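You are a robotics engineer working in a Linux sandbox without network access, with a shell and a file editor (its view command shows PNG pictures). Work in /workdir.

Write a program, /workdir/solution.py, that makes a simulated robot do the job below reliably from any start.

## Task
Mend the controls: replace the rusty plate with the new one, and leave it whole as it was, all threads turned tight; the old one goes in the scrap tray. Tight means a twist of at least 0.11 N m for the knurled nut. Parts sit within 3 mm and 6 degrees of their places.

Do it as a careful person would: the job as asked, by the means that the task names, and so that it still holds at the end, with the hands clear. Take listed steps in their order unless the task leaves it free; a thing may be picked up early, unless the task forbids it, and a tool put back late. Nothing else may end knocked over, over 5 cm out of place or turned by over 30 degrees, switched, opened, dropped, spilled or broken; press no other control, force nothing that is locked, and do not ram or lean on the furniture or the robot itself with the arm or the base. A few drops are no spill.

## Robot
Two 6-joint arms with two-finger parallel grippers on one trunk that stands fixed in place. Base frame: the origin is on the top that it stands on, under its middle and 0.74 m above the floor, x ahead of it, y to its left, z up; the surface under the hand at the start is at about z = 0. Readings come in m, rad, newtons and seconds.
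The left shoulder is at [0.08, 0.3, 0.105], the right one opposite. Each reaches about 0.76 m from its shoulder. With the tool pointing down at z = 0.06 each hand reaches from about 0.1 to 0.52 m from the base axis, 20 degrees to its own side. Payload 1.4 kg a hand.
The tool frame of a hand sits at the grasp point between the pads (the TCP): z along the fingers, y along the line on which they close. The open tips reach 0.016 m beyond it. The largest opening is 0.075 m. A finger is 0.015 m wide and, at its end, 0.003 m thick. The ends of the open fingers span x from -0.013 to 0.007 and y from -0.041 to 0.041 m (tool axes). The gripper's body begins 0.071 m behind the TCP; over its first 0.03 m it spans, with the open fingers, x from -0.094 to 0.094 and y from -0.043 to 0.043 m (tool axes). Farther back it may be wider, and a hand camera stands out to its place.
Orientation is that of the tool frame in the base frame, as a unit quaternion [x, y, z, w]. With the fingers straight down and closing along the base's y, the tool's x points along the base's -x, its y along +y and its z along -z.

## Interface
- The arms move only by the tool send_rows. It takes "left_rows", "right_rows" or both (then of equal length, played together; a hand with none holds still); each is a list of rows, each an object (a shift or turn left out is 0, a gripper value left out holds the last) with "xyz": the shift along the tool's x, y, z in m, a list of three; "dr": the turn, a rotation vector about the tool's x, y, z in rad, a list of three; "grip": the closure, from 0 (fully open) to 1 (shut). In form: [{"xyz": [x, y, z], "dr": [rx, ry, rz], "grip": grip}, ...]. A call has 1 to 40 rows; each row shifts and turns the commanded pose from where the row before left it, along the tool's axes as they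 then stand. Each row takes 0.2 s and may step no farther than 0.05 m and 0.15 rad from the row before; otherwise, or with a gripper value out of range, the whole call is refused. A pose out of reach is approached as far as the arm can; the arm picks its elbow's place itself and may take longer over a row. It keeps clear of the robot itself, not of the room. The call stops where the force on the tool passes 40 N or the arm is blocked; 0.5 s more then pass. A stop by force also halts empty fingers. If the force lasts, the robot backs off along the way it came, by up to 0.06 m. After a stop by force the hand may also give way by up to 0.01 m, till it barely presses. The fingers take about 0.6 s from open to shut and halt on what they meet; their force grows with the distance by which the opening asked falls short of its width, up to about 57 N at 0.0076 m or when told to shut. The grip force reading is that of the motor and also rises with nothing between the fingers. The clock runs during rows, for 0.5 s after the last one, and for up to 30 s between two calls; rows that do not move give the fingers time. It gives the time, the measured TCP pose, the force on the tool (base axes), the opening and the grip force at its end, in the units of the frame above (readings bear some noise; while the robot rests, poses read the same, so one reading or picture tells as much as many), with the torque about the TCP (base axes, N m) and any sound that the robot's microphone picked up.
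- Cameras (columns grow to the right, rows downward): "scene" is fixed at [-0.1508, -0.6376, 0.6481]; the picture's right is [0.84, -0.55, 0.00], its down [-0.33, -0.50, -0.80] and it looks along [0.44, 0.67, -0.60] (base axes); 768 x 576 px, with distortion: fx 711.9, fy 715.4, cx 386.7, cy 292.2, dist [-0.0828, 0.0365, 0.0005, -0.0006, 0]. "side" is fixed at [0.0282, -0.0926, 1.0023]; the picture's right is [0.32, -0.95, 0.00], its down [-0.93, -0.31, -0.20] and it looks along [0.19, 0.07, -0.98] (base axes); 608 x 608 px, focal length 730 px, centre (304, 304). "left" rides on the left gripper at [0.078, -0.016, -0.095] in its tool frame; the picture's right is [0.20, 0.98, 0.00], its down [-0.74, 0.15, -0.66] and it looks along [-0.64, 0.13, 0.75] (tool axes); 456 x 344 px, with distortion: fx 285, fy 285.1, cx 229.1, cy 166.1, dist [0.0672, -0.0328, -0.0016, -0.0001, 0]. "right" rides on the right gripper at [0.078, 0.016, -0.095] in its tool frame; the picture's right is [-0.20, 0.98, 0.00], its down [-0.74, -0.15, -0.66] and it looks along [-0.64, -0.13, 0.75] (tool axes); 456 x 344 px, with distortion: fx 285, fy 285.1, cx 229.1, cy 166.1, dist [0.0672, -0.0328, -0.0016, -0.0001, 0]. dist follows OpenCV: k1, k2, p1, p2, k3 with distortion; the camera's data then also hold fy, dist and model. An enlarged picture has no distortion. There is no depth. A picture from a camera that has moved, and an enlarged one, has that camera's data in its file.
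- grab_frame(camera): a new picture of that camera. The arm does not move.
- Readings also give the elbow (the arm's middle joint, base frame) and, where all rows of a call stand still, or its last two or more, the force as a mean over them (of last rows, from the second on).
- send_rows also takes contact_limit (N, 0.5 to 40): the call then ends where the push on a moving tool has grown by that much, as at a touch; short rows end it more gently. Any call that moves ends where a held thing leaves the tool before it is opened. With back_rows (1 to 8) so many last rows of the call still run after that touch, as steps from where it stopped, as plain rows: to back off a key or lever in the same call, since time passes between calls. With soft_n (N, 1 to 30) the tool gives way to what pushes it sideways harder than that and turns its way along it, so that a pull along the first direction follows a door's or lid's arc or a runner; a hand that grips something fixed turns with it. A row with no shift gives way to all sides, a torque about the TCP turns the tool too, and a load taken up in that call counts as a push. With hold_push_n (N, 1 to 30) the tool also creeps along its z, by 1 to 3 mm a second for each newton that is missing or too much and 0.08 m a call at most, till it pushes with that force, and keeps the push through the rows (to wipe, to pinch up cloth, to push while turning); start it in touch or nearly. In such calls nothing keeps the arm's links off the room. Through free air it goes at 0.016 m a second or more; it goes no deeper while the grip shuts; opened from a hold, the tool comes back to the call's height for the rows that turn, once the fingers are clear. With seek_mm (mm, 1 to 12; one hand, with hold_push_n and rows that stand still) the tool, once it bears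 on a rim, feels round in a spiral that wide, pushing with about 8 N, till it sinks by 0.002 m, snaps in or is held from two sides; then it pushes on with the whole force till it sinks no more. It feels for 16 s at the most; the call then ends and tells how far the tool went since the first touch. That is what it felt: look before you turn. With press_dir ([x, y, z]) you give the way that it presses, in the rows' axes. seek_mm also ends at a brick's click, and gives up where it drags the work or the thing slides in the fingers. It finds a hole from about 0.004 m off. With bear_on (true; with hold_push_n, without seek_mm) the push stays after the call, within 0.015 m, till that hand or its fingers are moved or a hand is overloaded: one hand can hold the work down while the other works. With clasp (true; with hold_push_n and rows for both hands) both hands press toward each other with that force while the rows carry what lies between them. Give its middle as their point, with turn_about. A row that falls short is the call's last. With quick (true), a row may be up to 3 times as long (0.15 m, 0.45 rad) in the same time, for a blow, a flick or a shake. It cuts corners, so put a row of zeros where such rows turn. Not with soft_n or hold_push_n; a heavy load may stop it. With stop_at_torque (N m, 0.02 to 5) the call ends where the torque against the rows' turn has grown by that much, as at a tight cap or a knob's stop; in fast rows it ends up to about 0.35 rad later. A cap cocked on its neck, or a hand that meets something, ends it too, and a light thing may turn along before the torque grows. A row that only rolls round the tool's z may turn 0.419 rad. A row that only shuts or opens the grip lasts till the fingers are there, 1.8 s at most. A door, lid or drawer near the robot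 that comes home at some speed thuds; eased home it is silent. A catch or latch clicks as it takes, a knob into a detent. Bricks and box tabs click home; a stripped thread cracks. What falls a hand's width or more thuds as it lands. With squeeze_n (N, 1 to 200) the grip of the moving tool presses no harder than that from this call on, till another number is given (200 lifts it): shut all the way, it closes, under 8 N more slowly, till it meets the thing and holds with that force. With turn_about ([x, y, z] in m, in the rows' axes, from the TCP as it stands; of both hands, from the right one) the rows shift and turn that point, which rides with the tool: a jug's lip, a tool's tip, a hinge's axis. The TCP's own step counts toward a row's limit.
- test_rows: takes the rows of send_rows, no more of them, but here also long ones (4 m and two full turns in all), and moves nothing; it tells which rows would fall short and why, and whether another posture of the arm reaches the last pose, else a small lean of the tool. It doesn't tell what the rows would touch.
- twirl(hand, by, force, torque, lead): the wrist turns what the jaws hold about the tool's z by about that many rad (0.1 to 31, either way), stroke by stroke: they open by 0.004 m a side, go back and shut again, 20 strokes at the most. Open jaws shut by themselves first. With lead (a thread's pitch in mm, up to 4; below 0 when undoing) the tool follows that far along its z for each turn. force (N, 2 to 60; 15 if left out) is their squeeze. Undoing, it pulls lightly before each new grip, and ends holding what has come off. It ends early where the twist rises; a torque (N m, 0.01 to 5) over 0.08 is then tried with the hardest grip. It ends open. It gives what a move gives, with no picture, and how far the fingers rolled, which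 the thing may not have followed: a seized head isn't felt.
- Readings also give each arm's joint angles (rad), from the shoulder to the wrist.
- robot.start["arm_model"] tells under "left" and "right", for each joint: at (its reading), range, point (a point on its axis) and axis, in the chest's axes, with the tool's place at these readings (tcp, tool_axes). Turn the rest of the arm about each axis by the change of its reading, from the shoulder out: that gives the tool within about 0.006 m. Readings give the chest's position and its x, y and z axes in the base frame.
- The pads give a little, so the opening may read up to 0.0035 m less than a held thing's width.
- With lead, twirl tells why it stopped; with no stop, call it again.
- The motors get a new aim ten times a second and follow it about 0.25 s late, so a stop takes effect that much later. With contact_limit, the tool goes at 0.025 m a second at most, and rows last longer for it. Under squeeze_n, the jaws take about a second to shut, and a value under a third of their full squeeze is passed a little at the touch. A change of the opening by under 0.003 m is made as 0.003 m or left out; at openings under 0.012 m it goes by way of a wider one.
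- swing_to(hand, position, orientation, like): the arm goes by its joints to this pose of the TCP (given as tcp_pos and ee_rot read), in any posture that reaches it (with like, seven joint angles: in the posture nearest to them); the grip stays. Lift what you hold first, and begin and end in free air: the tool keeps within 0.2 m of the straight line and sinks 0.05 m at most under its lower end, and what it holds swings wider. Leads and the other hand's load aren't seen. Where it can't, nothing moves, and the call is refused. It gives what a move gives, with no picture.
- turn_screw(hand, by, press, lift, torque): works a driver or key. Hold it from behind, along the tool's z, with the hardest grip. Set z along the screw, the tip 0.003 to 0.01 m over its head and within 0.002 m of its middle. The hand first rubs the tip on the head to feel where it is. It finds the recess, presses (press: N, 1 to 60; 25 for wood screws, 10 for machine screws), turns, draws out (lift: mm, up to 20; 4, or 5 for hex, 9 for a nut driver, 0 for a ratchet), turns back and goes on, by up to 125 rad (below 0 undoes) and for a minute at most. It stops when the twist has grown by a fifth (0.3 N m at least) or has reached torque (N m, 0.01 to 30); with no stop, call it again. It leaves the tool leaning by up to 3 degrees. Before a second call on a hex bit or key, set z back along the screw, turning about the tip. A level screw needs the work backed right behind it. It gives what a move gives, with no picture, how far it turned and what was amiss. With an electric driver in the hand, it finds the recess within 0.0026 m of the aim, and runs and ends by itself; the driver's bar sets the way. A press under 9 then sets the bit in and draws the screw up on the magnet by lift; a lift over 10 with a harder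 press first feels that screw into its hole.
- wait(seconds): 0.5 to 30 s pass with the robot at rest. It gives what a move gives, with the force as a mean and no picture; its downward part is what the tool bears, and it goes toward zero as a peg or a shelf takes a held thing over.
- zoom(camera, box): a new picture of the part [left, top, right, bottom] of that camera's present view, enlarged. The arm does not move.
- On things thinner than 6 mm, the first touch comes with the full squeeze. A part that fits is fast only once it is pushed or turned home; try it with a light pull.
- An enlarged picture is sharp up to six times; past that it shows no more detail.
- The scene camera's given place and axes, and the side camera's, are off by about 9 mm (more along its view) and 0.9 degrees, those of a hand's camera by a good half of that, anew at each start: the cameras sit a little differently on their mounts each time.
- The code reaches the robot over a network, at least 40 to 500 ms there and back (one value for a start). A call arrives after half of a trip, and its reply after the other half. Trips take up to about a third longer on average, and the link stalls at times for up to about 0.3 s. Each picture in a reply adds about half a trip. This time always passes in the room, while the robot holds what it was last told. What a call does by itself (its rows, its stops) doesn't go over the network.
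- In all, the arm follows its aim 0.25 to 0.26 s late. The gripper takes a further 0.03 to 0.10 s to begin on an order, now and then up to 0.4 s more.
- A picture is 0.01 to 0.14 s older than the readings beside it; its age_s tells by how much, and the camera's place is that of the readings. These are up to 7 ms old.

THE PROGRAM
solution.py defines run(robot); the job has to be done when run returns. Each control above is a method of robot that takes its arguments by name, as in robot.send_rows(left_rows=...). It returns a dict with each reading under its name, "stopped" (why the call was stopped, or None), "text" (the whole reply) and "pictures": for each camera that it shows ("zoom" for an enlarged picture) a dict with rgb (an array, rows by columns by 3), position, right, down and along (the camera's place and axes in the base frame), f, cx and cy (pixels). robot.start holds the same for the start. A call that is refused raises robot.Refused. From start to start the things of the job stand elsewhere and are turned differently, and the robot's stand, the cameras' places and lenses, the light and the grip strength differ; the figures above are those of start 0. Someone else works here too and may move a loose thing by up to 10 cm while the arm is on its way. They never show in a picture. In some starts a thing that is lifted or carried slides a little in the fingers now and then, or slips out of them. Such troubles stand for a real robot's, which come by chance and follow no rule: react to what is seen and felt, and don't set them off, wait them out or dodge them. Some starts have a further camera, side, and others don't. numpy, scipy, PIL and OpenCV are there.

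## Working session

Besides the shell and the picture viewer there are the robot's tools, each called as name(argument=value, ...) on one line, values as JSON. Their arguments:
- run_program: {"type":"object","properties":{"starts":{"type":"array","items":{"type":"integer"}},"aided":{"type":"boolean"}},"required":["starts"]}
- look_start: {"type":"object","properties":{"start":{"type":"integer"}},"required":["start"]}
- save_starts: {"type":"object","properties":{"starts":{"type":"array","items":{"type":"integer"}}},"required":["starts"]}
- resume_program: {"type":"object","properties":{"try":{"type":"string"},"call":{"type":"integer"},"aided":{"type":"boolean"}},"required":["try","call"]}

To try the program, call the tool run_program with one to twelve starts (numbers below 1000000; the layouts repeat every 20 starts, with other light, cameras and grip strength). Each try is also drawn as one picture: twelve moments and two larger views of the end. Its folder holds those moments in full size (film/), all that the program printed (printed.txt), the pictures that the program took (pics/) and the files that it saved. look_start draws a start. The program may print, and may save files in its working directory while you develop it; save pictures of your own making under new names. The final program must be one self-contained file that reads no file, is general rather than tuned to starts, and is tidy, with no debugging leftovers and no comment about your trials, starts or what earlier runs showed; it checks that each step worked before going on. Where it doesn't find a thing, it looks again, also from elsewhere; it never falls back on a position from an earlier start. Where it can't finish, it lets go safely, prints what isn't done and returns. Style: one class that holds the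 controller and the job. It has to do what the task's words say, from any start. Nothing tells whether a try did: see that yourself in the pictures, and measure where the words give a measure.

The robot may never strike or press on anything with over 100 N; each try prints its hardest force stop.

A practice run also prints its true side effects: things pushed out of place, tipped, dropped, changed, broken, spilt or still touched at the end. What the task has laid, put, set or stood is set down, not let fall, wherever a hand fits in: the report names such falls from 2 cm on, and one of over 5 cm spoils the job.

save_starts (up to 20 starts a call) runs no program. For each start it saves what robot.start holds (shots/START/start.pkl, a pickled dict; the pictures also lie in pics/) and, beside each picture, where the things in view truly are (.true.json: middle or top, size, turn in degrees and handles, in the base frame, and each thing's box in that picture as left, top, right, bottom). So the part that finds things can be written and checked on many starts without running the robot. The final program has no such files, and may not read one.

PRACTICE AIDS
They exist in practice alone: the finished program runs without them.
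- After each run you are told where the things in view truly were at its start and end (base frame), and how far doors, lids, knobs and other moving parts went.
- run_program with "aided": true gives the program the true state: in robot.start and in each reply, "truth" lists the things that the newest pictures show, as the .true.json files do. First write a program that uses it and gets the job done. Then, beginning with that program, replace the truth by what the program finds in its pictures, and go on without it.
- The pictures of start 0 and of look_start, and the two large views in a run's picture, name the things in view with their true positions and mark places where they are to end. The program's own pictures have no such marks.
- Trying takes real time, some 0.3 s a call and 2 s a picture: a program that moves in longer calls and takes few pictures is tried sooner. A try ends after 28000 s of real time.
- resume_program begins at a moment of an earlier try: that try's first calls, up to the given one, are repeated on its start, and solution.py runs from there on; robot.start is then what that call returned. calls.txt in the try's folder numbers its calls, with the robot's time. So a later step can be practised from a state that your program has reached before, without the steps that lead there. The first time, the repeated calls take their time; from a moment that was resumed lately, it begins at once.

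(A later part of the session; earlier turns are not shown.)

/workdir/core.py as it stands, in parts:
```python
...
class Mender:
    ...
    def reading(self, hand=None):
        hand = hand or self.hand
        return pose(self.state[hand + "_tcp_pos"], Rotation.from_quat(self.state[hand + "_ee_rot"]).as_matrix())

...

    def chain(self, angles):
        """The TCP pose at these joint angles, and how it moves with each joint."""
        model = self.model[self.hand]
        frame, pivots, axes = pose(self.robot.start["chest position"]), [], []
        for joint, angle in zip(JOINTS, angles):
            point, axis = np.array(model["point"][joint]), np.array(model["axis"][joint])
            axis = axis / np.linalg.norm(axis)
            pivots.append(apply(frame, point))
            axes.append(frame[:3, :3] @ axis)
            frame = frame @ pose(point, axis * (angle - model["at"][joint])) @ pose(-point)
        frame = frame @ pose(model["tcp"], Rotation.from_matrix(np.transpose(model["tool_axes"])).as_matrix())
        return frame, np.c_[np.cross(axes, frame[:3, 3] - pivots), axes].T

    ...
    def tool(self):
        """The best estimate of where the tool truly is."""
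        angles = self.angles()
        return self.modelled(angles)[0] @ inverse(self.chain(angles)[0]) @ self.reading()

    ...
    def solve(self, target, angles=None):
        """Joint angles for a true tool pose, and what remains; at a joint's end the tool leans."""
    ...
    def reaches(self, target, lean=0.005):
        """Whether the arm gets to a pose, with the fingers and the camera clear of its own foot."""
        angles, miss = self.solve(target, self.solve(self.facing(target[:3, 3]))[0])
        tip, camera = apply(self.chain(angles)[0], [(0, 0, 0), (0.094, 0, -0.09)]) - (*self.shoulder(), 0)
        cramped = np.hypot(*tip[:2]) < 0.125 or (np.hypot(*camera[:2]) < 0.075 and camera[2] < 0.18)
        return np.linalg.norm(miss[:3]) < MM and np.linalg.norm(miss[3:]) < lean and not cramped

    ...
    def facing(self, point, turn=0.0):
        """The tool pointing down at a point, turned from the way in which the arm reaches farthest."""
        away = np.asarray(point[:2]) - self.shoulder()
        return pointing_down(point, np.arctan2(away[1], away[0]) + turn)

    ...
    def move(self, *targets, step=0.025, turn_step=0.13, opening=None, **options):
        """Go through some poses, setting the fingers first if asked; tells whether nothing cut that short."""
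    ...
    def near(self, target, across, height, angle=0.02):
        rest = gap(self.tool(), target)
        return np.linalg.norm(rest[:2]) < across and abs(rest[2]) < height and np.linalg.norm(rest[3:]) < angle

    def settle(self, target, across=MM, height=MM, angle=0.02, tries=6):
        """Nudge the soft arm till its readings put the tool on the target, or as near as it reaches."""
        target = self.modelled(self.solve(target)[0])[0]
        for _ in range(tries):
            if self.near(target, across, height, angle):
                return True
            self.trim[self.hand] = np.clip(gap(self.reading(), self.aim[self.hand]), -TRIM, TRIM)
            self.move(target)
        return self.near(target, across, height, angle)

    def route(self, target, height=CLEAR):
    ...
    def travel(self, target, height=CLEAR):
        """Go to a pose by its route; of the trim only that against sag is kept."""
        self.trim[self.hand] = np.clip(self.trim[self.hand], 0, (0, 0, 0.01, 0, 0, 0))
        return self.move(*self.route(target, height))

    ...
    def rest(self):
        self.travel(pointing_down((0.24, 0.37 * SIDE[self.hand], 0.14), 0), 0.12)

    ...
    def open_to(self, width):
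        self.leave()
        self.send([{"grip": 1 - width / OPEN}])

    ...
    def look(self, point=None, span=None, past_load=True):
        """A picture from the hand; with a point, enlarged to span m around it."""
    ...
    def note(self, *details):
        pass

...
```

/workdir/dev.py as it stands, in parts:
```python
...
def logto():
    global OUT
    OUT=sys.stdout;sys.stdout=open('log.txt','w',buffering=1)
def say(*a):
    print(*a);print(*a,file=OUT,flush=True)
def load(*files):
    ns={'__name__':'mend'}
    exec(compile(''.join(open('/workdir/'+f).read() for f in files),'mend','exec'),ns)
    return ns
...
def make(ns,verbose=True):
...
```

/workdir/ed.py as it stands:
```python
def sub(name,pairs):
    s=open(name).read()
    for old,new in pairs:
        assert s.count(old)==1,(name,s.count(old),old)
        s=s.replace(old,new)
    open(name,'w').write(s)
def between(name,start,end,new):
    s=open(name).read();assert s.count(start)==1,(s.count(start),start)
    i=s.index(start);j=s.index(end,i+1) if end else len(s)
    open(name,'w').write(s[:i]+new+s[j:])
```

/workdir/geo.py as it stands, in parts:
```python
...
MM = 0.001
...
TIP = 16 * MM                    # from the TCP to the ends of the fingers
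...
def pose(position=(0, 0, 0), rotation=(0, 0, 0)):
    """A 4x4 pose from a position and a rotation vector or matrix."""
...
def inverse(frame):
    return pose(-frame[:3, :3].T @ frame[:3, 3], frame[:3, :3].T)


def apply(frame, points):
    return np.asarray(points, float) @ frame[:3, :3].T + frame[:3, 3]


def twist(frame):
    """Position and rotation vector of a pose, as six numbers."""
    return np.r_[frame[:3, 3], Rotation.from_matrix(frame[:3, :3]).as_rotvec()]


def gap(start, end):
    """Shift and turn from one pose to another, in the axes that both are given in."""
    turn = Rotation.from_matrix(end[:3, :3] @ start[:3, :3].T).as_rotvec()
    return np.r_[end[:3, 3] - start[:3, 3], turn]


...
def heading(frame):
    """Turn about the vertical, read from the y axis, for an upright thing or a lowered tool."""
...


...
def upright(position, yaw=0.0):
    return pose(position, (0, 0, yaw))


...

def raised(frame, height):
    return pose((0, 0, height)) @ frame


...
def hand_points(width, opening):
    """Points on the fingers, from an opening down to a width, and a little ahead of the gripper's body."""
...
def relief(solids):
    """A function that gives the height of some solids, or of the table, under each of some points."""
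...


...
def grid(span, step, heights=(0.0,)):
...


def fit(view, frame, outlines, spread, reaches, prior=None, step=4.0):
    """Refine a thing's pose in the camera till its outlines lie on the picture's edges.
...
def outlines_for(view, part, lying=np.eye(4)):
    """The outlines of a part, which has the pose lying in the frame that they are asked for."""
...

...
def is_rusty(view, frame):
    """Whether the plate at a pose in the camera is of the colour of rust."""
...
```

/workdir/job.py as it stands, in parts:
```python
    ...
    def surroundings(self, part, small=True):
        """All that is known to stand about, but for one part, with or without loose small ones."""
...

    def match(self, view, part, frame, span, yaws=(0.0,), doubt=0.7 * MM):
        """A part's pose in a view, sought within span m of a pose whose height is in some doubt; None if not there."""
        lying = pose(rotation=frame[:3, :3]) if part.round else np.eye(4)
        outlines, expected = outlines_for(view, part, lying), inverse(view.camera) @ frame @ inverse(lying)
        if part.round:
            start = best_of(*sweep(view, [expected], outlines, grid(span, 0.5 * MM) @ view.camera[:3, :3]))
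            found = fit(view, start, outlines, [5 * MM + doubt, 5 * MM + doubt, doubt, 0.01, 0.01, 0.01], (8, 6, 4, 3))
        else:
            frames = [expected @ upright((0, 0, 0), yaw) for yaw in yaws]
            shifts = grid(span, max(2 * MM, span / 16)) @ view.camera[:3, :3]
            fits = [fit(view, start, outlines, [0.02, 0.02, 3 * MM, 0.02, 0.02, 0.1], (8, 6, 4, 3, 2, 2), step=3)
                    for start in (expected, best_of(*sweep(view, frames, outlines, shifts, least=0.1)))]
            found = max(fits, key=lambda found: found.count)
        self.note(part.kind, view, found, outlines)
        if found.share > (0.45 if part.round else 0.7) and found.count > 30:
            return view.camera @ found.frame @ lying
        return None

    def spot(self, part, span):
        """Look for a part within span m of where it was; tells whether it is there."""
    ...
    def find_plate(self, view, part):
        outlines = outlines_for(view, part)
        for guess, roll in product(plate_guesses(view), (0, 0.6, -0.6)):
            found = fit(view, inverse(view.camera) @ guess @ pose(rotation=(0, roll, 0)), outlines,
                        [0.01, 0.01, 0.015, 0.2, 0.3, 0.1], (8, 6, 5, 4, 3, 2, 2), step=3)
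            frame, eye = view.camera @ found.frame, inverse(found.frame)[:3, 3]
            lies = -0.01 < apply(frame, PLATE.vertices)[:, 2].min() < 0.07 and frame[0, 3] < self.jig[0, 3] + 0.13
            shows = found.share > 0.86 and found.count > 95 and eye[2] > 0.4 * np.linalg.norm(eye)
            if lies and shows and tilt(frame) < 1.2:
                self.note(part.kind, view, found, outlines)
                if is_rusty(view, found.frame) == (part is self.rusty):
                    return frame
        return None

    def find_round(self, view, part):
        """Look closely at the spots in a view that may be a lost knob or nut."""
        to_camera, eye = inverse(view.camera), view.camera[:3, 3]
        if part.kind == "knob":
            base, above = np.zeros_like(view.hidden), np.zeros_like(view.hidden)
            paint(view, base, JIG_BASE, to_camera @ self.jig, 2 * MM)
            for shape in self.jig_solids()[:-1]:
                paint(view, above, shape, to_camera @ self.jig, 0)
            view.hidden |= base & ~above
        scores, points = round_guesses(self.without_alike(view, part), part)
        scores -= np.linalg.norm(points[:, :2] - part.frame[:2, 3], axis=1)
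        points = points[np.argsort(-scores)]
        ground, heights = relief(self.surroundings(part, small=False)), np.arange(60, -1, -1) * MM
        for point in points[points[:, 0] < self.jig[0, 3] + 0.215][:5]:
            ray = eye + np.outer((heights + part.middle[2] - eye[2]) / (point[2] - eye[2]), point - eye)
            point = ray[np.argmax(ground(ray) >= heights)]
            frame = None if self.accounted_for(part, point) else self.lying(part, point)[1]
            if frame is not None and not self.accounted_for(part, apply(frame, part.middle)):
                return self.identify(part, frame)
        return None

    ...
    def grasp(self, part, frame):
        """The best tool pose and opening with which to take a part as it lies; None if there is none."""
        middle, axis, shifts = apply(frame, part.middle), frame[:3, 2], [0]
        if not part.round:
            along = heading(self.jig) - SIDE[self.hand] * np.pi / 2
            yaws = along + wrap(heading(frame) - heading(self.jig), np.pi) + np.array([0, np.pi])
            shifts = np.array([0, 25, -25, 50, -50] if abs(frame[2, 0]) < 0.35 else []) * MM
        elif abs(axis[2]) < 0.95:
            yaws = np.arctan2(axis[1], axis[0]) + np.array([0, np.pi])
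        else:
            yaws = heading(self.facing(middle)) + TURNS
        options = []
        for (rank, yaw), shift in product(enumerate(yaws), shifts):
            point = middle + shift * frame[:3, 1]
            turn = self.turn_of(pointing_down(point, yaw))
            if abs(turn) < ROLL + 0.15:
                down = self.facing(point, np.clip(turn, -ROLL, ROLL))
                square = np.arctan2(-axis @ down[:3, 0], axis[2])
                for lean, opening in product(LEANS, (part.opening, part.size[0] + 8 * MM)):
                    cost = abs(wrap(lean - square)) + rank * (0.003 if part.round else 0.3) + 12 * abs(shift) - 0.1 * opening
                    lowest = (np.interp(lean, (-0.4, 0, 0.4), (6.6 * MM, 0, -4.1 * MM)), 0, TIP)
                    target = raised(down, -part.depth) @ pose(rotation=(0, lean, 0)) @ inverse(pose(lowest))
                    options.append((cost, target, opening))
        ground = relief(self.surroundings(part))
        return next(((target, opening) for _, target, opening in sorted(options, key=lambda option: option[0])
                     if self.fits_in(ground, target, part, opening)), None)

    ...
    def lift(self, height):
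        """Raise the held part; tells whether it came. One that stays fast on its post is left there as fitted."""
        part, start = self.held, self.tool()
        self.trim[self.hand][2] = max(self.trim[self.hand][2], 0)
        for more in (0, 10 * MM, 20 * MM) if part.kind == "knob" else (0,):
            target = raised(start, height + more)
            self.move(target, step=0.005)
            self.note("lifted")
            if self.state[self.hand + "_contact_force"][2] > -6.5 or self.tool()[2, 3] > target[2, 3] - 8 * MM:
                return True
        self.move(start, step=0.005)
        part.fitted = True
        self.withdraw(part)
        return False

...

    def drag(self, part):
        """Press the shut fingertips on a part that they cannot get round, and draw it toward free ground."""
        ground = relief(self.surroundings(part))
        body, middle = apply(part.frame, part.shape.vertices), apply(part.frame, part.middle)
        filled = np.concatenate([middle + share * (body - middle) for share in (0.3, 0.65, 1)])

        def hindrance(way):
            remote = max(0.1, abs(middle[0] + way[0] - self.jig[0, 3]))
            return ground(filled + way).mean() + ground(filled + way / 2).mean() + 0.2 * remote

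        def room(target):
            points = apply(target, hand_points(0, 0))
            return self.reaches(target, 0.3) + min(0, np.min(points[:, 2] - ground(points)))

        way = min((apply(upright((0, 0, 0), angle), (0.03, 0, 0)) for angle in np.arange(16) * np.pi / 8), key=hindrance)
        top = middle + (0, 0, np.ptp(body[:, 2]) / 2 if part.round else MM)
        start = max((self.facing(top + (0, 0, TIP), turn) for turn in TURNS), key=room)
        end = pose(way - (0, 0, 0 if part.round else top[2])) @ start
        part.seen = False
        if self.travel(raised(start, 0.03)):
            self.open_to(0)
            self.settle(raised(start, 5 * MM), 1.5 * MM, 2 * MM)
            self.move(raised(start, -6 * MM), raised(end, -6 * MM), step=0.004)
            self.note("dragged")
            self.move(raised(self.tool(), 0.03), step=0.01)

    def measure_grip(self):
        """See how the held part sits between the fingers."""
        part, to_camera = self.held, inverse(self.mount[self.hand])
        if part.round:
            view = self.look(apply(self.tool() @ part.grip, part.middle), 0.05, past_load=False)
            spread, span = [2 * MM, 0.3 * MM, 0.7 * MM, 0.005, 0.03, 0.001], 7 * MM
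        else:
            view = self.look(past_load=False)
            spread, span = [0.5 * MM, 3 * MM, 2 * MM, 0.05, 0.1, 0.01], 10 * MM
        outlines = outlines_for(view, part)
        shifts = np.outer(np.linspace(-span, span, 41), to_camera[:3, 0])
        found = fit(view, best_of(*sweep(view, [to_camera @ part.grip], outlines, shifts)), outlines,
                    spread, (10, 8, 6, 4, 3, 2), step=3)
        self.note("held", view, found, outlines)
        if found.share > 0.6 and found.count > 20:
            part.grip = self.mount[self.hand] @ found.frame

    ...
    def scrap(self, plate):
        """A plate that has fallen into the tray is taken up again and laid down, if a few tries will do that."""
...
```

View /workdir/t.png

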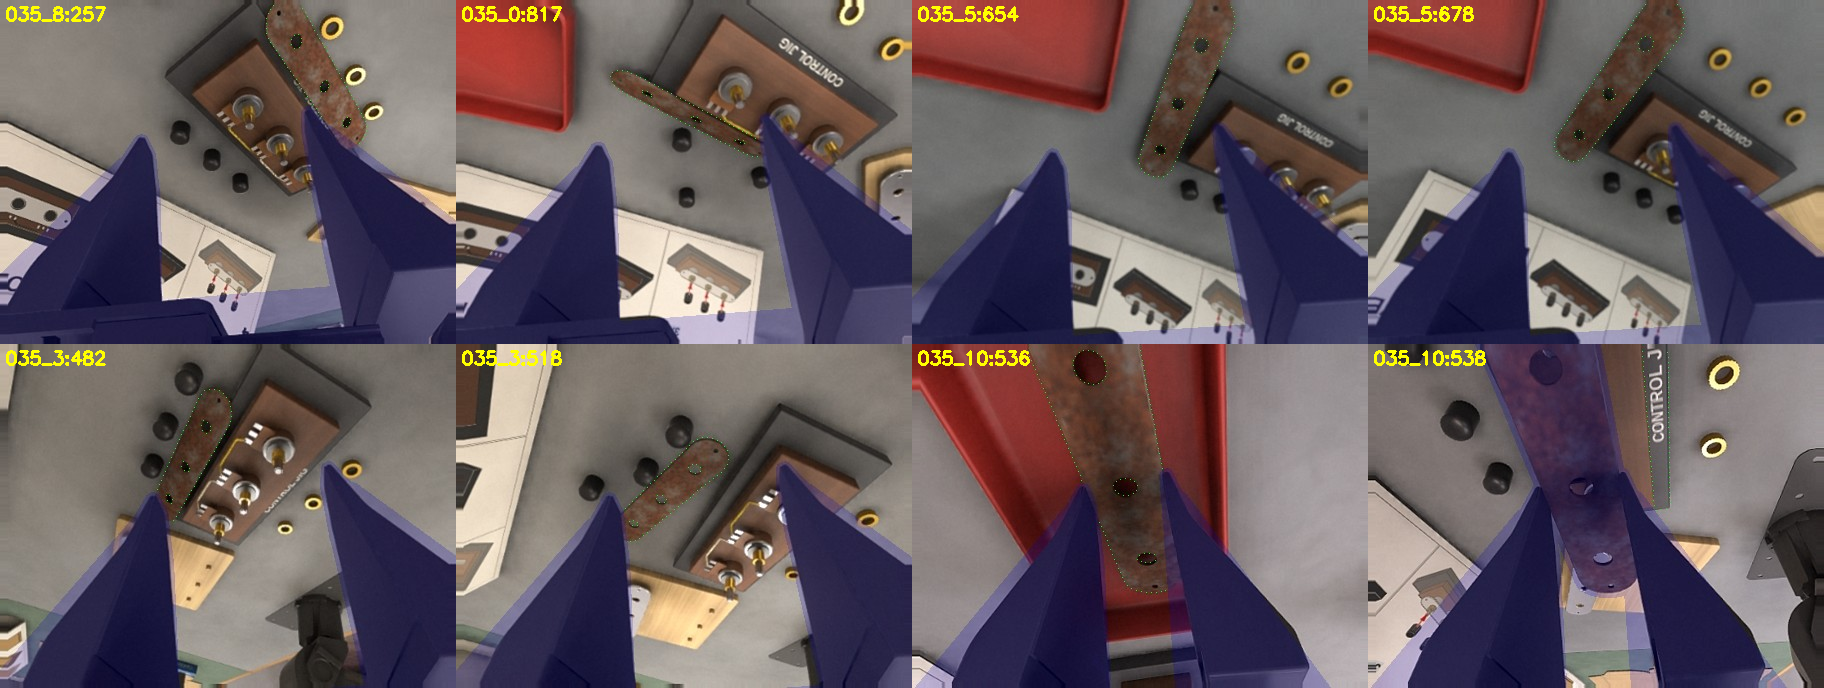

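```bash
cd /workdir && cat > e5.py <<'E'
from ed import *
sub('core.py',[
('''        """Nudge the soft arm till its readings put the tool on the target, or as near as it reaches."""''',
'''        """Nudge the soft arm till its readings put the tool on the target, or as near as it reaches, or it bears on something."""'''),
('''            if self.near(target, across, height, angle):
                return True
            self.trim''','''            if self.near(target, across, height, angle) or self.push() > 8:
                return
            self.trim'''),
('''            self.move(target)
        return self.near(target, across, height, angle)
''','''            self.move(target)
'''),
('''    def chain(self, angles):''','''    def push(self):
        """How hard the tool presses down, in N; below 0 it pulls."""
        return self.state[self.hand + "_contact_force"][2]

    def chain(self, angles):'''),
])
sub('job.py',[
('''self.state[self.hand + "_contact_force"][2] > -6.5''','''self.push() > -6.5'''),
('''                if is_rusty(view, found.frame) == (part is self.rusty):
                    return frame
        return None
''','''                if is_rusty(view, found.frame) == (part is self.rusty):
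                    return self.rolled(part, view, frame)
        return None

    def rolled(self, plate, view, frame):
        """How a plate is rolled about its length, with the help of a second view, since one outline can mean two rolls."""
        across = frame[:3, 0] * np.sign(frame[:3, 0] @ (view.camera - frame)[:3, 3])
        targets = [self.facing((min(frame[0, 3], self.jig[0, 3] + 0.1), frame[1, 3], 0.125), turn) for turn in TURNS]
        targets = [target for target in targets if self.reaches(target, 0.3)]
        if not targets:
            return frame
        self.travel(min(targets, key=lambda target: abs(across @ target[:3, 0] + 0.3)))
        views, fits = (view, self.look()), []
        for roll in np.linspace(-1.2, 1.2, 25):
            start = frame @ pose(rotation=(0, roll + np.arcsin(frame[2, 0]), 0))
            fits.append([fit(view, inverse(view.camera) @ start, outlines_for(view, plate),
                             [0.01, 0.01, 0.01, 0.1, 0.005, 0.05], (8, 6, 4, 3, 2, 2), step=3) for view in views])
        self.note("rolls " + " ".join(f"{a.share * 100:.0f}/{b.share * 100:.0f}" for a, b in fits))
        best = max(fits, key=lambda pair: pair[0].count + pair[1].count - 100 * (2 - pair[0].share - pair[1].share))
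        view, found = max(zip(views, best), key=lambda pair: pair[1].count)
        self.note(plate.kind, view, found, outlines_for(view, plate))
        return view.camera @ found.frame
'''),
('''        middle, axis, shifts = apply(frame, part.middle), frame[:3, 2], [0]
        if not part.round:
''','''        middle, axis, shifts = apply(frame, part.middle), frame[:3, 2], [0]
        if not part.round:
            middle[2] -= abs(frame[2, 0]) * part.size[0] / 2
'''),
('''                    lowest = (np.interp(lean, (-0.4, 0, 0.4), (6.6 * MM, 0, -4.1 * MM)), 0, TIP)
                    target = raised(down, -part.depth) @ pose(rotation=(0, lean, 0)) @ inverse(pose(lowest))
                    options.append((cost, target, opening))
''','''                    options.append((cost, leaning(raised(down, -part.depth), lean), opening))
'''),
])
between('job.py','    def drag(self, part):','    def measure_grip(self):','''    def way_out(self, part):
        """The level shift that takes a part onto the freest ground; a plate may push small parts aside."""
        ground = relief(self.surroundings(part, small=part.round))
        around = apply(upright(apply(part.frame, part.middle), heading(part.frame)), grid(1, 0.1) * (part.size / 2 + 0.012))

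        def hindrance(way):
            remote = max(0.1, abs(part.frame[0, 3] + way[0] - self.jig[0, 3]))
            return ground(around + way).mean() + ground(around + way / 2).mean() / 2 + 0.02 * np.linalg.norm(way) + 0.2 * remote

        return min((apply(upright((0, 0, 0), angle), (length, 0, 0))
                    for angle in np.arange(16) * np.pi / 8 for length in (0.015, 0.025, 0.035, 0.05)), key=hindrance)

    def drag(self, part):
        """Draw a part that the fingers cannot get round onto free ground.

        The shut fingertips press on a round part; of a plate, their corner catches the middle hole.
        """
        ground, way = relief(self.surroundings(part)), self.way_out(part)
        along, middle = way / np.linalg.norm(way), apply(part.frame, part.middle)
        top = middle + (0, 0, np.ptp(apply(part.frame, part.shape.vertices)[:, 2]) / 2 if part.round else MM)

        def merit(target):
            points = apply(target, hand_points(0, 0))
            points = points[points[:, 2] > top[2] + 4 * MM]
            hold = 2 * MM * (abs(target[:3, 1] @ along) - target[2, 0])
            return self.reaches(target, 0.1) + min(0, np.min(points[:, 2] - ground(points))) + hold

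        start = max((leaning(self.facing(top - 2 * MM * along, turn), lean)
                     for turn in TURNS for lean in ([0] if part.round else [-0.5, -0.35])), key=merit)
        relative = inverse(part.frame) @ start
        if not part.round:
            way[2] = -top[2]
        if self.travel(raised(start, 0.03)):
            self.spot(part, 0.01)
            start = pose((part.frame @ relative)[:3, 3], start[:3, :3])
            self.open_to(0)
            self.settle(raised(start, 6 * MM), MM, 2 * MM)
            self.move(raised(start, -6 * MM), step=0.004)
            self.note("pressed")
            for end in [pose(way + beyond * along) @ start for beyond in ([0] if part.round else [0.01, 0])]:
                self.move(raised(end, -6 * MM), step=0.004)
                self.move(pose((*np.clip(gap(self.tool(), end)[:2], -0.02, 0.02), -6 * MM)) @ end, step=0.004)
                self.note(f"dragged {way * 1e3}")
            self.aim[self.hand], self.trim[self.hand] = self.reading(), np.zeros(6)
            self.move(raised(self.tool(), 0.03), step=0.01)
        for other in (*self.knobs, *self.nuts, part):
            other.seen = other.seen and np.linalg.norm(other.frame[:3, 3] - middle - way) > part.size[1] / 2 + 0.02
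        part.seen = False

''')
sub('geo.py',[('''def raised(frame, height):''','''def leaning(frame, lean):
    """The tool, turned from a pose about its y axis, with the lowest point of its fingertips at that pose's origin."""
    lowest = (np.interp(lean, (-0.3, 0, 0.3), (6.6 * MM, 0, -4.1 * MM)), 0, TIP)
    return frame @ pose(rotation=(0, lean, 0)) @ inverse(pose(lowest))


def raised(frame, height):''')])
E
python3 e5.py; grep -n "settle(" job.py core.py | grep -E "if |return|= self" ; cat > solution.py <<'E'
import sys; sys.path.insert(0,'/workdir')
import dev, numpy as np, json
ns=dev.load('geo.py','core.py','job.py')
globals().update({k:v for k,v in ns.items() if not k.startswith('__') and k!='run'})
def run(robot):
    import glob
    T=robot.start['time_s']
    for ck in open('/workdir/cks.txt').read().split():
        import pickle
        if abs(pickle.load(open('/workdir/runs/'+ck,'rb'))[1]['state']['time_s']-T)<0.05: break
    else: raise Exception('no checkpoint')
    dev.logto();m=dev.make(ns)(robot,ck);m.armed=False
    try:
        for i in range(6):
            try:
                if m.scrap(m.rusty): dev.say('DONE',i);break
            except Slipped: dev.say('slipped')
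    except Unfinished as e: dev.say(e)
    m.rest()
E
cp solution.py devwrap_resume_scrap.py; ls runs/035_start5/ck_*_6[4-9]* runs/035_start11/ck_*_75* ; printf "035_start8/ck_scrap_0_251.pkl\n035_start0/ck_scrap_0_811.pkl\n035_start5/ck_scrap_0_646.pkl\n035_start11/ck_refit_0_754.pkl\n" > cks.txt
```

```text
runs/035_start11/ck_refit_0_754.pkl
runs/035_start11/ck_slipped_754.pkl
runs/035_start5/ck_scrap_0_646.pkl
runs/035_start5/ck_scrap_1_670.pkl
runs/035_start5/ck_scrap_2_682.pkl
runs/035_start5/ck_slipped_646.pkl
runs/035_start5/ck_take_off_knob2_64.pkl
```

resume_program(try="035_start8", call=251, aided=true)

```text
start 8: the program ran to its end; ended at 574 s after 103 calls; force stops 0; side effects: none; picture: runs/036_start8/film.png
truly, at the start (base frame, m): new plate middle [0.291, 0.404, 0.02], turned -59.0 degrees; knurled nut middle [0.282, 0.178, 0.047], turned -90.0 degrees; dome knob middle [0.282, 0.178, 0.062], turned -90.0 degrees; knurled nut middle [0.282, 0.13, 0.047], turned -90.0 degrees; dome knob middle [0.282, 0.13, 0.062], turned -90.0 degrees; knurled nut middle [0.282, 0.082, 0.047], turned -90.0 degrees; dome knob middle [0.282, 0.082, 0.062], turned -90.0 degrees; rusty plate middle [0.282, 0.13, 0.043], turned -90.0 degrees; scrap tray top [0.272, -0.128, 0.004], turned -76.0 degrees; yellow patch lead middle [0.403, -0.416, 0.003]; blue patch lead middle [0.321, -0.416, 0.003]; control leaflet middle [0.549, 0.162, 0.133], turned -81.0 degrees; control parts board middle [0.25, 0.38, 0.01], turned -59.0 degrees; control jig middle [0.282, 0.13, 0.032], turned -90.0 degrees; red patch lead middle [0.239, -0.417, 0.003]; yellow plug middle [0.423, -0.5, 0.006], turned 65.0 degrees
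truly, at the end (base frame, m): new plate middle [0.291, 0.404, 0.02], turned -59.0 degrees; knurled nut middle [0.178, 0.18, 0.003], turned 15.0 degrees; dome knob middle [0.36, 0.178, 0.009], turned -150.0 degrees; knurled nut middle [0.172, 0.127, 0.003], turned 5.0 degrees; dome knob middle [0.361, 0.129, 0.009], turned -128.0 degrees; knurled nut middle [0.178, 0.085, 0.003], turned 15.0 degrees; dome knob middle [0.36, 0.082, 0.009], turned -126.0 degrees; rusty plate middle [0.275, -0.129, 0.005], turned -76.0 degrees; scrap tray top [0.272, -0.128, 0.004], turned -76.0 degrees; control parts board middle [0.25, 0.38, 0.01], turned -59.0 degrees; red patch lead middle [0.239, -0.417, 0.003]; blue patch lead middle [0.321, -0.416, 0.003]; red plug middle [0.259, -0.5, 0.006], turned 86.0 degrees; blue plug middle [0.301, -0.5, 0.006], turned 125.0 degrees; red plug middle [0.219, -0.5, 0.006], turned 90.0 degrees; blue plug middle [0.341, -0.5, 0.006], turned 87.0 degrees
DONE 4
```

```bash
cd /workdir && python3 key.py 036 8 0 9999 'FOUND.*plate|rolls|pressed|dragged|took|taking|fit rusty|setting' | cut -c1-230; grep rolls runs/036_start8/log.txt | cut -c1-180
```

```text
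[257] fit rusty plate share 0.93 n 124 at [-50.68 -7.32 6.16]
[259] rolls 32/31 37/34 34/29 33/27 45/29 49/32 57/26 61/40 70/53 71/54 74/55 72/57 73/56 73/62 77/61 78/66 86/73 94/77 91/77 84/72 76/59 52/46 48/42 25/31 29/33 R t 438 
[259] fit rusty plate share 0.94 n 125 at [-50.44 -5.5 3.49]
[259] FOUND after 4 calls rusty plate [-51. -6. 4.] tilt 29 yaw -180 | true ([-53.0, -9.0, 10.0], 148, -90.0)
[261] fit rusty plate share 0.83 n 197 at [-55.29 -2.46 2.95]
[265] pressed R t 449 tcp [-62.2 -0.3 21.7] lean [-19.7 6.8] yaw 161.2 F [0.6, 4.4, 4.6] w 0.0 24.0
[267] dragged [-50. 0. -5.37] R t 454 tcp [-118.1 0. 22.5] lean [-15.8 10.3] yaw 161.1 F [2.0, 2.1, 5.0] w 0.0 23.5
[269] dragged [-50. 0. -5.37] R t 458 tcp [-107.8 2. 20.7] lean [-18.9 9.1] yaw 161.6 F [0.3, 4.4, 4.3] w 0.0 24.2
[276] fit rusty plate share 0.87 n 135 at [-51.74 -8.68 9.76]
[278] rolls 33/28 34/23 32/35 32/24 29/26 34/48 29/46 45/49 56/62 61/60 66/63 66/68 72/67 76/73 79/74 82/80 82/81 87/86 86/85 85/81 76/71 62/55 42/52 30/54 30/57 R t 470 
[278] fit rusty plate share 0.87 n 136 at [-51.39 -8.12 8.52]
[278] FOUND after 4 calls rusty plate [-52. -8. 9.] tilt 29 yaw -180 | true ([-53.0, -9.0, 10.0], 148, -90.0)
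[280] fit rusty plate share 0.93 n 188 at [-50.34 -9.11 10.59]
[284] pressed R t 479 tcp [-49.6 -10.7 31.5] lean [ 8.7 26.4] yaw 71.9 F [0.5, 2.7, 6.3] w 0.0 36.1
[286] dragged [-46.19 19.13 -10.39] R t 484 tcp [-104.6 7.5 18. ] lean [11.4 25.4] yaw 70.6 F [1.8, -5.0, 2.4] w 0.0 36.3
[288] dragged [-46.19 19.13 -10.39] R t 487 tcp [-99.1 6.1 18.2] lean [ 7.8 26.6] yaw 72.2 F [-0.6, 1.3, 3.4] w 0.0 35.2
[295] fit rusty plate share 0.95 n 136 at [-53.4 -7.83 8.32]
[297] rolls 30/27 36/32 25/30 26/25 36/29 30/25 29/32 47/46 58/63 75/64 74/66 80/70 82/75 86/78 88/85 92/87 91/89 95/93 94/95 85/87 80/73 61/59 32/49 33/33 29/21 R t 499 
[297] fit rusty plate share 0.94 n 132 at [-54.53 -10.05 12.85]
[297] FOUND after 4 calls rusty plate [-55. -10. 14.] tilt 34 yaw 180 | true ([-55.0, -8.0, 9.0], 150, -90.0)
[299] fit rusty plate share 0.84 n 120 at [-52.3 -9. 11.5]
[305] pressed R t 510 tcp [-51.1 -9.5 27.9] lean [-2.3 27.7] yaw 94.5 F [2.3, 4.6, 1.8] w 0.0 45.7
[307] dragged [-35. 0. -14.67] R t 514 tcp [-95.2 -9.7 20.1] lean [-0.6 30.2] yaw 94.2 F [3.2, 5.9, 1.5] w 0.0 45.0
[309] dragged [-35. 0. -14.67] R t 517 tcp [-86.9 -10.2 19.5] lean [-3.5 29.1] yaw 95.2 F [-3.8, -4.5, 1.7] w 0.0 45.4
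[318] fit rusty plate share 0.98 n 170 at [-72.96 -3.02 3.33]
[320] rolls 36/29 33/46 37/51 35/53 37/60 39/71 31/73 50/75 48/78 50/81 73/91 78/91 93/90 95/93 89/82 87/74 86/64 86/51 87/54 83/53 75/36 70/27 64/34 51/43 42/35 R t 534 
[320] fit rusty plate share 0.95 n 166 at [-73.73 -2.81 1.36]
[320] FOUND after 6 calls rusty plate [-74. -3. 2.] tilt 6 yaw 1 | true ([-76.0, -4.0, 1.0], 180, -90.0)
[324] fit rusty plate share 0.91 n 168 at [-74.62 -6.23 3.37]
[327] fit rusty plate share 0.90 n 202 at [-76.09 -5.81 1.94]
[330] taking R t 544 tcp [-75.8 -8. 16.8] lean [ 2.1 -1.6] yaw 90.5 F [3.5, 8.6, 9.7] w 41.1 0.0
[331] took R t 545 tcp [-78.1 -8. 15.9] lean [ 1.8 -2. ] yaw 90.5 F [-1.5, -12.0, 4.7] w 33.0 34.9
[340] setting down R t 556 tcp [ -2. -268.8 20.4] lean [-3.4 -1.1] yaw 104.6 F [1.2, 0.5, 3.9] w 33.0 34.3
[351] fit rusty plate share 0.99 n 170 at [ -2.92 -262.87 4.47]
[353] rolls 32/34 66/35 78/31 86/62 88/52 83/56 80/83 77/85 82/86 62/88 62/94 80/97 98/98 90/99 66/92 68/85 55/85 29/79 31/55 37/53 34/53 39/46 38/35 47/29 49/32 R t 570 
[353] fit rusty plate share 0.98 n 168 at [ -2.46 -262.7 3.24]
[353] FOUND after 4 calls rusty plate [ -2. -263. 4.] tilt 0 yaw 14 | true ([-7.0, -260.0, 5.0], 180, -76.0)
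[259] rolls 32/31 37/34 34/29 33/27 45/29 49/32 57/26 61/40 70/53 71/54 74/55 72/57 73/56 73/62 77/61 78/66 86/73 94/77 91/77 84/72 76/59 52/46 48/42 25/31 29/33 R t 438 tcp [-49. 
[278] rolls 33/28 34/23 32/35 32/24 29/26 34/48 29/46 45/49 56/62 61/60 66/63 66/68 72/67 76/73 79/74 82/80 82/81 87/86 86/85 85/81 76/71 62/55 42/52 30/54 30/57 R t 470 tcp [-50.3
[297] rolls 30/27 36/32 25/30 26/25 36/29 30/25 29/32 47/46 58/63 75/64 74/66 80/70 82/75 86/78 88/85 92/87 91/89 95/93 94/95 85/87 80/73 61/59 32/49 33/33 29/21 R t 499 tcp [-49.5
[320] rolls 36/29 33/46 37/51 35/53 37/60 39/71 31/73 50/75 48/78 50/81 73/91 78/91 93/90 95/93 89/82 87/74 86/64 86/51 87/54 83/53 75/36 70/27 64/34 51/43 42/35 R t 534 tcp [-67.4
[353] rolls 32/34 66/35 78/31 86/62 88/52 83/56 80/83 77/85 82/86 62/88 62/94 80/97 98/98 90/99 66/92 68/85 55/85 29/79 31/55 37/53 34/53 39/46 38/35 47/29 49/32 R t 570 tcp [  -1.
```

```bash
cd /workdir && cat > e6.py <<'E'
from ed import *
between('job.py','    def rolled(self','    def find_round(self','''    def from_two_sides(self, plate, view, frame):
        """A plate's pose with the help of a second view, since one outline leaves its roll and height in doubt."""
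        place = (min(frame[0, 3], self.jig[0, 3] + 0.1), frame[1, 3], 0.125)
        targets = [target for target in (self.facing(place, turn) for turn in TURNS) if self.reaches(target, 0.3)]
        if not targets:
            return frame
        self.travel(min(targets, key=lambda target: abs(target[:3, 0] @ self.tool()[:3, 0] - 0.2)))
        views = (view, self.look())

        def fits(start, roll_spread):
            return [fit(view, inverse(view.camera) @ start, outlines_for(view, plate),
                        [0.01, 0.01, 0.01, 0.1, roll_spread, 0.05], (8, 6, 4, 3, 2, 2), step=3) for view in views]

        starts = [frame @ pose(rotation=(0, roll + np.arcsin(frame[2, 0]), 0)) for roll in np.linspace(-1.2, 1.2, 25)]
        frame = max(starts, key=lambda start: sum(found.count + 100 * found.share for found in fits(start, 0.005)))
        blur = np.diag(np.r_[[MM] * 3, [0.01] * 3] ** 2)
        information, pull = np.diag(1 / np.r_[[0.01] * 3, [0.1] * 3] ** 2), np.zeros(6)
        for view, found in zip(views, fits(frame, 0.1)):
            self.note(plate.kind, view, found, outlines_for(view, plate))
            weight = np.linalg.inv(np.linalg.inv(found.information / 16 + np.eye(6)) + blur) * (found.share > 0.7)
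            information, pull = information + weight, pull + weight @ twist(inverse(frame) @ view.camera @ found.frame)
        return frame @ pose(*np.split(np.linalg.solve(information, pull), 2))

''')
sub('job.py',[('self.rolled(part, view, frame)','self.from_two_sides(part, view, frame)'),
('[0.02, 0.02, 3 * MM, 0.02, 0.02, 0.1]','[0.02, 0.02, doubt, 0.02, 0.02, 0.1]'),
('yaws=(0.0,), doubt=0.7 * MM)','yaws=(0.0,), doubt=0.5 * MM)'),
('top - 2 * MM * along','top - 3 * MM * along'),
])
E
python3 e6.py; grep -n "doubt" job.py
```

```text
15:    def match(self, view, part, frame, span, yaws=(0.0,), doubt=0.5 * MM):
16:        """A part's pose in a view, sought within span m of a pose whose height is in some doubt; None if not there."""
21:            found = fit(view, start, outlines, [5 * MM + doubt, 5 * MM + doubt, doubt, 0.01, 0.01, 0.01], (8, 6, 4, 3))
25:            fits = [fit(view, start, outlines, [0.02, 0.02, doubt, 0.02, 0.02, 0.1], (8, 6, 4, 3, 2, 2), step=3)
92:        """A plate's pose with the help of a second view, since one outline leaves its roll and height in doubt."""
166:        return scores, self.match(view, part, view.camera @ best_of(scores, frames), MM, doubt=10 * MM)
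588:        frame = self.match(view, part, raised(seat, rise), 3 * MM, doubt=3 * MM)
```

resume_program(try="035_start8", call=251, aided=true)

```text
start 8: the program ran to its end; ended at 629 s after 125 calls; force stops 0; side effects: none; picture: runs/037_start8/film.png
truly, at the start (base frame, m): new plate middle [0.291, 0.404, 0.02], turned -59.0 degrees; knurled nut middle [0.282, 0.178, 0.047], turned -90.0 degrees; dome knob middle [0.282, 0.178, 0.062], turned -90.0 degrees; knurled nut middle [0.282, 0.13, 0.047], turned -90.0 degrees; dome knob middle [0.282, 0.13, 0.062], turned -90.0 degrees; knurled nut middle [0.282, 0.082, 0.047], turned -90.0 degrees; dome knob middle [0.282, 0.082, 0.062], turned -90.0 degrees; rusty plate middle [0.282, 0.13, 0.043], turned -90.0 degrees; scrap tray top [0.272, -0.128, 0.004], turned -76.0 degrees; yellow patch lead middle [0.403, -0.416, 0.003]; blue patch lead middle [0.321, -0.416, 0.003]; control leaflet middle [0.549, 0.162, 0.133], turned -81.0 degrees; control parts board middle [0.25, 0.38, 0.01], turned -59.0 degrees; control jig middle [0.282, 0.13, 0.032], turned -90.0 degrees; red patch lead middle [0.239, -0.417, 0.003]; yellow plug middle [0.423, -0.5, 0.006], turned 65.0 degrees
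truly, at the end (base frame, m): new plate middle [0.291, 0.404, 0.02], turned -59.0 degrees; knurled nut middle [0.174, 0.18, 0.003], turned 15.0 degrees; dome knob middle [0.36, 0.178, 0.009], turned -150.0 degrees; knurled nut middle [0.166, 0.144, 0.003], turned 5.0 degrees; dome knob middle [0.361, 0.129, 0.009], turned -128.0 degrees; knurled nut middle [0.175, 0.085, 0.003], turned 15.0 degrees; dome knob middle [0.36, 0.082, 0.009], turned -126.0 degrees; rusty plate middle [0.202, 0.129, 0.001], turned -89.0 degrees; scrap tray top [0.272, -0.128, 0.004], turned -76.0 degrees; control parts board middle [0.25, 0.38, 0.01], turned -59.0 degrees; red patch lead middle [0.239, -0.417, 0.003]; blue patch lead middle [0.321, -0.416, 0.003]; red plug middle [0.259, -0.5, 0.006], turned 86.0 degrees; blue plug middle [0.301, -0.5, 0.006], turned 125.0 degrees; red plug middle [0.219, -0.5, 0.006], turned 90.0 degrees; blue plug middle [0.341, -0.5, 0.006], turned 87.0 degrees
```

```bash
cd /workdir && python3 key.py 037 8 0 9999 'FOUND.*plate|rolls|pressed|dragged|took|taking|fit rusty|setting' | cut -c1-230
```

```text
[257] fit rusty plate share 0.90 n 121 at [-49.91 -8.2 6.75]
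[259] fit rusty plate share 0.90 n 120 at [-49.93 -8.46 7.21]
[259] fit rusty plate share 0.84 n 148 at [-54.27 -8.9 9.66]
[259] FOUND after 4 calls rusty plate [-52. -9. 8.] tilt 31 yaw -180 | true ([-53.0, -9.0, 10.0], 148, -90.0)
[261] fit rusty plate share 0.74 n 110 at [-50.6 -5.73 8.67]
[265] pressed R t 451 tcp [-48.7 -8.4 31.9] lean [ 8.6 26.2] yaw 71.9 F [0.1, 1.6, 7.5] w 0.0 23.7
[267] dragged [-46.19 19.13 -9.49] R t 456 tcp [-106.5 12.4 18.2] lean [10.5 26.5] yaw 71.0 F [0.9, -5.6, 0.3] w 0.0 23.6
[269] dragged [-46.19 19.13 -9.49] R t 458 tcp [-100.8 11.1 18.1] lean [ 7. 27.5] yaw 72.7 F [-1.8, 1.7, 3.2] w 0.0 23.9
[276] fit rusty plate share 0.96 n 135 at [-52.19 -8.25 8.8 ]
[278] fit rusty plate share 0.95 n 133 at [-52.27 -8.4 9.14]
[278] fit rusty plate share 0.88 n 146 at [-51.78 -6.12 9.02]
[278] FOUND after 4 calls rusty plate [-52. -7. 9.] tilt 29 yaw -180 | true ([-54.0, -8.0, 10.0], 149, -90.0)
[280] fit rusty plate share 0.86 n 144 at [-50.82 -7.85 9.54]
[285] pressed R t 483 tcp [-49.6 -8.2 32. ] lean [ 8.7 26.5] yaw 71.7 F [0.2, 1.6, 4.3] w 0.0 35.1
[287] dragged [-46.19 19.13 -9.7 ] R t 488 tcp [-104.7 10.4 18.2] lean [ 9.2 26.6] yaw 71.6 F [0.6, -1.1, 3.4] w 0.0 35.8
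[289] dragged [-46.19 19.13 -9.7 ] R t 490 tcp [-100.2 9.2 18.3] lean [ 7.3 27.5] yaw 72.3 F [0.9, 5.6, 4.1] w 0.0 35.3
[296] fit rusty plate share 0.99 n 141 at [-53.9 -7.04 9.04]
[298] fit rusty plate share 0.98 n 139 at [-54.1 -7.45 9.88]
[298] fit rusty plate share 0.90 n 147 at [-53.33 -5.83 10.18]
[298] FOUND after 4 calls rusty plate [-54. -6. 9.] tilt 27 yaw -180 | true ([-56.0, -7.0, 9.0], 152, -90.0)
[300] fit rusty plate share 0.87 n 149 at [-52.8 -6.7 9.75]
[308] pressed R t 518 tcp [-51.2 -9.3 30.4] lean [ 8.4 26.3] yaw 72.0 F [0.3, 1.6, 5.2] w 0.0 45.2
[310] dragged [-46.19 19.13 -10.31] R t 523 tcp [-107.7 10. 18.1] lean [11. 26.] yaw 71.0 F [1.3, -3.1, 2.5] w 0.0 45.4
[312] dragged [-46.19 19.13 -10.31] R t 526 tcp [-101.6 8.8 18.3] lean [ 6.9 27. ] yaw 72.8 F [-1.7, 0.6, 4.1] w 0.0 45.3
[319] fit rusty plate share 0.92 n 123 at [-56.63 -6.08 8.32]
[321] fit rusty plate share 0.95 n 126 at [-56.8 -6.4 9. ]
[321] fit rusty plate share 0.92 n 145 at [-54.03 -5.53 10.59]
[321] FOUND after 4 calls rusty plate [-56. -4. 7.] tilt 25 yaw -180 | true ([-58.0, -6.0, 9.0], 153, -90.0)
[323] fit rusty plate share 0.84 n 113 at [-54.66 -0.76 5.88]
[331] pressed R t 552 tcp [-52.7 -1.1 29.7] lean [-2.2 27.9] yaw 94.7 F [2.3, 2.9, 8.0] w 0.0 35.6
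[333] dragged [-35. 0. -7.95] R t 557 tcp [-93.4 0.3 18.1] lean [ 2.1 30.1] yaw 93.0 F [3.2, 2.6, 2.2] w 0.0 35.2
[335] dragged [-35. 0. -7.95] R t 560 tcp [-88.5 -0.2 17.7] lean [-2.5 28.6] yaw 95.0 F [-1.6, 1.0, 3.9] w 0.0 35.4
[342] fit rusty plate share 0.94 n 137 at [-57.58 -5.69 8.83]
[344] fit rusty plate share 0.94 n 137 at [-57.6 -5.72 8.9 ]
[344] fit rusty plate share 0.91 n 150 at [-56.3 -3.82 7.99]
[344] FOUND after 4 calls rusty plate [-57. -4. 8.] tilt 23 yaw -180 | true ([-58.0, -6.0, 8.0], 154, -90.0)
[346] fit rusty plate share 0.78 n 129 at [-55.68 -1.53 6.55]
[351] pressed R t 584 tcp [-53.9 -0.7 29.2] lean [-2.4 27.5] yaw 94.9 F [0.6, 1.1, 4.3] w 0.0 45.5
[353] dragged [-32.34 -13.39 -8.65] R t 588 tcp [-95.4 -20.8 18.3] lean [-0.7 29.8] yaw 94.5 F [3.4, 6.6, 0.7] w 0.0 45.1
[355] dragged [-32.34 -13.39 -8.65] R t 591 tcp [-91. -20.7 17.6] lean [-4.6 26.4] yaw 95.3 F [-5.8, -6.2, 4.9] w 0.0 45.2
[362] fit rusty plate share 0.88 n 104 at [-59.04 -9.43 15.67]
[364] fit rusty plate share 0.91 n 105 at [-58.86 -9.08 15.01]
[364] fit rusty plate share 0.83 n 126 at [-55.45 -5.38 13.7 ]
[364] FOUND after 4 calls rusty plate [-57. -5. 9.] tilt 21 yaw -179 | true ([-59.0, -6.0, 8.0], 155, -90.0)
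[366] fit rusty plate share 0.74 n 96 at [-55.1 -5.99 9.41]
[370] pressed R t 615 tcp [-52.3 -6.9 29.5] lean [-2.8 27.9] yaw 94.8 F [0.4, 1.0, 4.6] w 0.0 39.1
[372] dragged [-35. 0. -10.49] R t 620 tcp [-98.1 -4.5 19.9] lean [-0.7 30.5] yaw 94.3 F [1.6, 1.7, 3.2] w 0.0 38.8
[374] dragged [-35. 0. -10.49] R t 623 tcp [-87.3 -6.6 19.6] lean [-3.7 29.1] yaw 95.4 F [-1.4, 1.3, 3.6] w 0.0 39.2
```

```bash
cd /workdir && cat > e7.py <<'E'
from ed import *
between('job.py','    def drag(self, part):','    def measure_grip(self):','''    def drag(self, part):
        """Draw a part that the fingers cannot get round onto free ground.

        The shut fingertips press on a round part; of a plate, their corner is set squarely into the middle hole.
        """
        ground, way = relief(self.surroundings(part)), self.way_out(part)
        along, middle = way / np.linalg.norm(way), apply(part.frame, part.middle)
        if part.round:
            top, slope, leans = middle + (0, 0, np.ptp(apply(part.frame, part.shape.vertices)[:, 2]) / 2), (0, 0, 0), [0]
        else:
            top, slope, leans = middle + (0, 0, MM), np.cross((0, 0, 1), part.frame[:3, 2]), [-0.5, -0.35]
        square = pose(top, slope) @ pose(-top)

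        def merit(level):
            points = apply(square @ level, hand_points(0, 0))
            points = points[points[:, 2] > top[2] + 4 * MM]
            hold = 2 * MM * (abs(level[:3, 1] @ along) - level[2, 0])
            return self.reaches(square @ level, 0.1) + min(0, np.min(points[:, 2] - ground(points))) + hold

        level = max((leaning(self.facing(top - MM * along, turn) @ pose((-4 * MM * lean, 0, 0)), lean)
                     for turn in TURNS for lean in leans), key=merit)
        if self.travel(raised(square @ level, 0.03)):
            self.spot(part, 0.01)
            shift = apply(part.frame, part.middle) - middle
            start, end = pose(shift) @ square @ level, pose(shift + way - (0, 0, 0 if part.round else top[2])) @ level
            self.open_to(0)
            self.settle(start @ pose((0, 0, -6 * MM)), MM, 1.5 * MM)
            self.move(start @ pose((0, 0, 7 * MM)), step=0.004)
            self.note("pressed")
            for goal in [end] if part.round else [pose(0.01 * along) @ end, end]:
                self.move(raised(goal, -7 * MM), step=0.004)
                self.move(pose((*np.clip(gap(self.tool(), goal)[:2], -0.02, 0.02), -7 * MM)) @ goal, step=0.004)
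                self.note(f"dragged {way * 1e3}")
            self.aim[self.hand], self.trim[self.hand] = self.reading(), np.zeros(6)
            self.move(raised(self.tool(), 0.03), step=0.01)
        for other in (*self.knobs, *self.nuts):
            other.seen = other.seen and np.linalg.norm(other.frame[:3, 3] - middle - way) > part.size[1] / 2 + 0.02
        part.seen = False

''')
E
python3 e7.py
```

```text
(no output)
```

resume_program(try="035_start8", call=251, aided=true)

```text
start 8: the program ran to its end; ended at 551 s after 82 calls; force stops 0; side effects: none; picture: runs/038_start8/film.png
truly, at the start (base frame, m): new plate middle [0.291, 0.404, 0.02], turned -59.0 degrees; knurled nut middle [0.282, 0.178, 0.047], turned -90.0 degrees; dome knob middle [0.282, 0.178, 0.062], turned -90.0 degrees; knurled nut middle [0.282, 0.13, 0.047], turned -90.0 degrees; dome knob middle [0.282, 0.13, 0.062], turned -90.0 degrees; knurled nut middle [0.282, 0.082, 0.047], turned -90.0 degrees; dome knob middle [0.282, 0.082, 0.062], turned -90.0 degrees; rusty plate middle [0.282, 0.13, 0.043], turned -90.0 degrees; scrap tray top [0.272, -0.128, 0.004], turned -76.0 degrees; yellow patch lead middle [0.403, -0.416, 0.003]; blue patch lead middle [0.321, -0.416, 0.003]; control leaflet middle [0.549, 0.162, 0.133], turned -81.0 degrees; control parts board middle [0.25, 0.38, 0.01], turned -59.0 degrees; control jig middle [0.282, 0.13, 0.032], turned -90.0 degrees; red patch lead middle [0.239, -0.417, 0.003]; yellow plug middle [0.423, -0.5, 0.006], turned 65.0 degrees
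truly, at the end (base frame, m): new plate middle [0.291, 0.404, 0.02], turned -59.0 degrees; knurled nut middle [0.162, 0.179, 0.003], turned 18.0 degrees; dome knob middle [0.36, 0.178, 0.009], turned -150.0 degrees; knurled nut middle [0.162, 0.122, 0.003], turned 17.0 degrees; dome knob middle [0.361, 0.129, 0.009], turned -128.0 degrees; knurled nut middle [0.167, 0.085, 0.003], turned 18.0 degrees; dome knob middle [0.36, 0.082, 0.009], turned -126.0 degrees; rusty plate middle [0.274, -0.129, 0.005], turned -75.0 degrees; scrap tray top [0.272, -0.128, 0.004], turned -76.0 degrees; control parts board middle [0.25, 0.38, 0.01], turned -59.0 degrees; red patch lead middle [0.239, -0.417, 0.003]; blue patch lead middle [0.321, -0.416, 0.003]; red plug middle [0.259, -0.5, 0.006], turned 86.0 degrees; blue plug middle [0.301, -0.5, 0.006], turned 125.0 degrees; red plug middle [0.219, -0.5, 0.006], turned 90.0 degrees; blue plug middle [0.341, -0.5, 0.006], turned 87.0 degrees
DONE 3
```

```bash
cd /workdir && python3 key.py 038 8 0 9999 'FOUND.*plate|rolls|pressed|dragged|took|setting' | cut -c1-230
```

```text
[259] FOUND after 4 calls rusty plate [-53. -9. 9.] tilt 31 yaw 180 | true ([-53.0, -9.0, 10.0], 148, -90.0)
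[265] pressed R t 452 tcp [-58.8 -7.4 23.8] lean [32.3 25.8] yaw 69.7 F [-1.8, -3.3, 2.3] w 0.0 23.9
[267] dragged [-46.19 19.13 0. ] R t 456 tcp [-98.3 14.4 18.3] lean [12.7 27.3] yaw 70.0 F [3.1, 2.7, 3.3] w 0.0 24.2
[269] dragged [-46.19 19.13 0. ] R t 459 tcp [-95.4 13.7 18. ] lean [10.1 28.2] yaw 71.6 F [1.1, 2.9, 2.1] w 0.0 24.2
[278] FOUND after 4 calls rusty plate [-68. 5. 3.] tilt 2 yaw 180 | true None
[286] pressed R t 488 tcp [-65.4 2.5 18.1] lean [-1.8 27.4] yaw 96.8 F [-1.0, -4.2, 2.4] w 0.0 35.7
[288] dragged [-15. 0. 0.] R t 492 tcp [-95.3 3.3 18.7] lean [ 0. 28.8] yaw 95.3 F [3.9, 5.1, 1.7] w 0.0 35.6
[290] dragged [-15. 0. 0.] R t 495 tcp [-79.9 0.3 17.9] lean [-4.9 28. ] yaw 97.2 F [-2.9, -3.7, 2.4] w 0.0 35.4
[299] FOUND after 4 calls rusty plate [-82. 4. 4.] tilt 1 yaw 4 | true ([-83.0, 4.0, 1.0], 180, -87.0)
[311] took R t 522 tcp [-85.8 1.7 15.6] lean [-0.1 1.4] yaw 93.3 F [-1.2, -4.6, 5.2] w 33.0 30.6
[319] setting down R t 532 tcp [ -1.6 -265.2 19.4] lean [-0.7 1. ] yaw 105.3 F [-2.5, -2.3, -0.8] w 33.0 30.4
[332] FOUND after 4 calls rusty plate [ -4. -262. 5.] tilt 2 yaw 15 | true ([-8.0, -260.0, 5.0], 180, -75.0)
```

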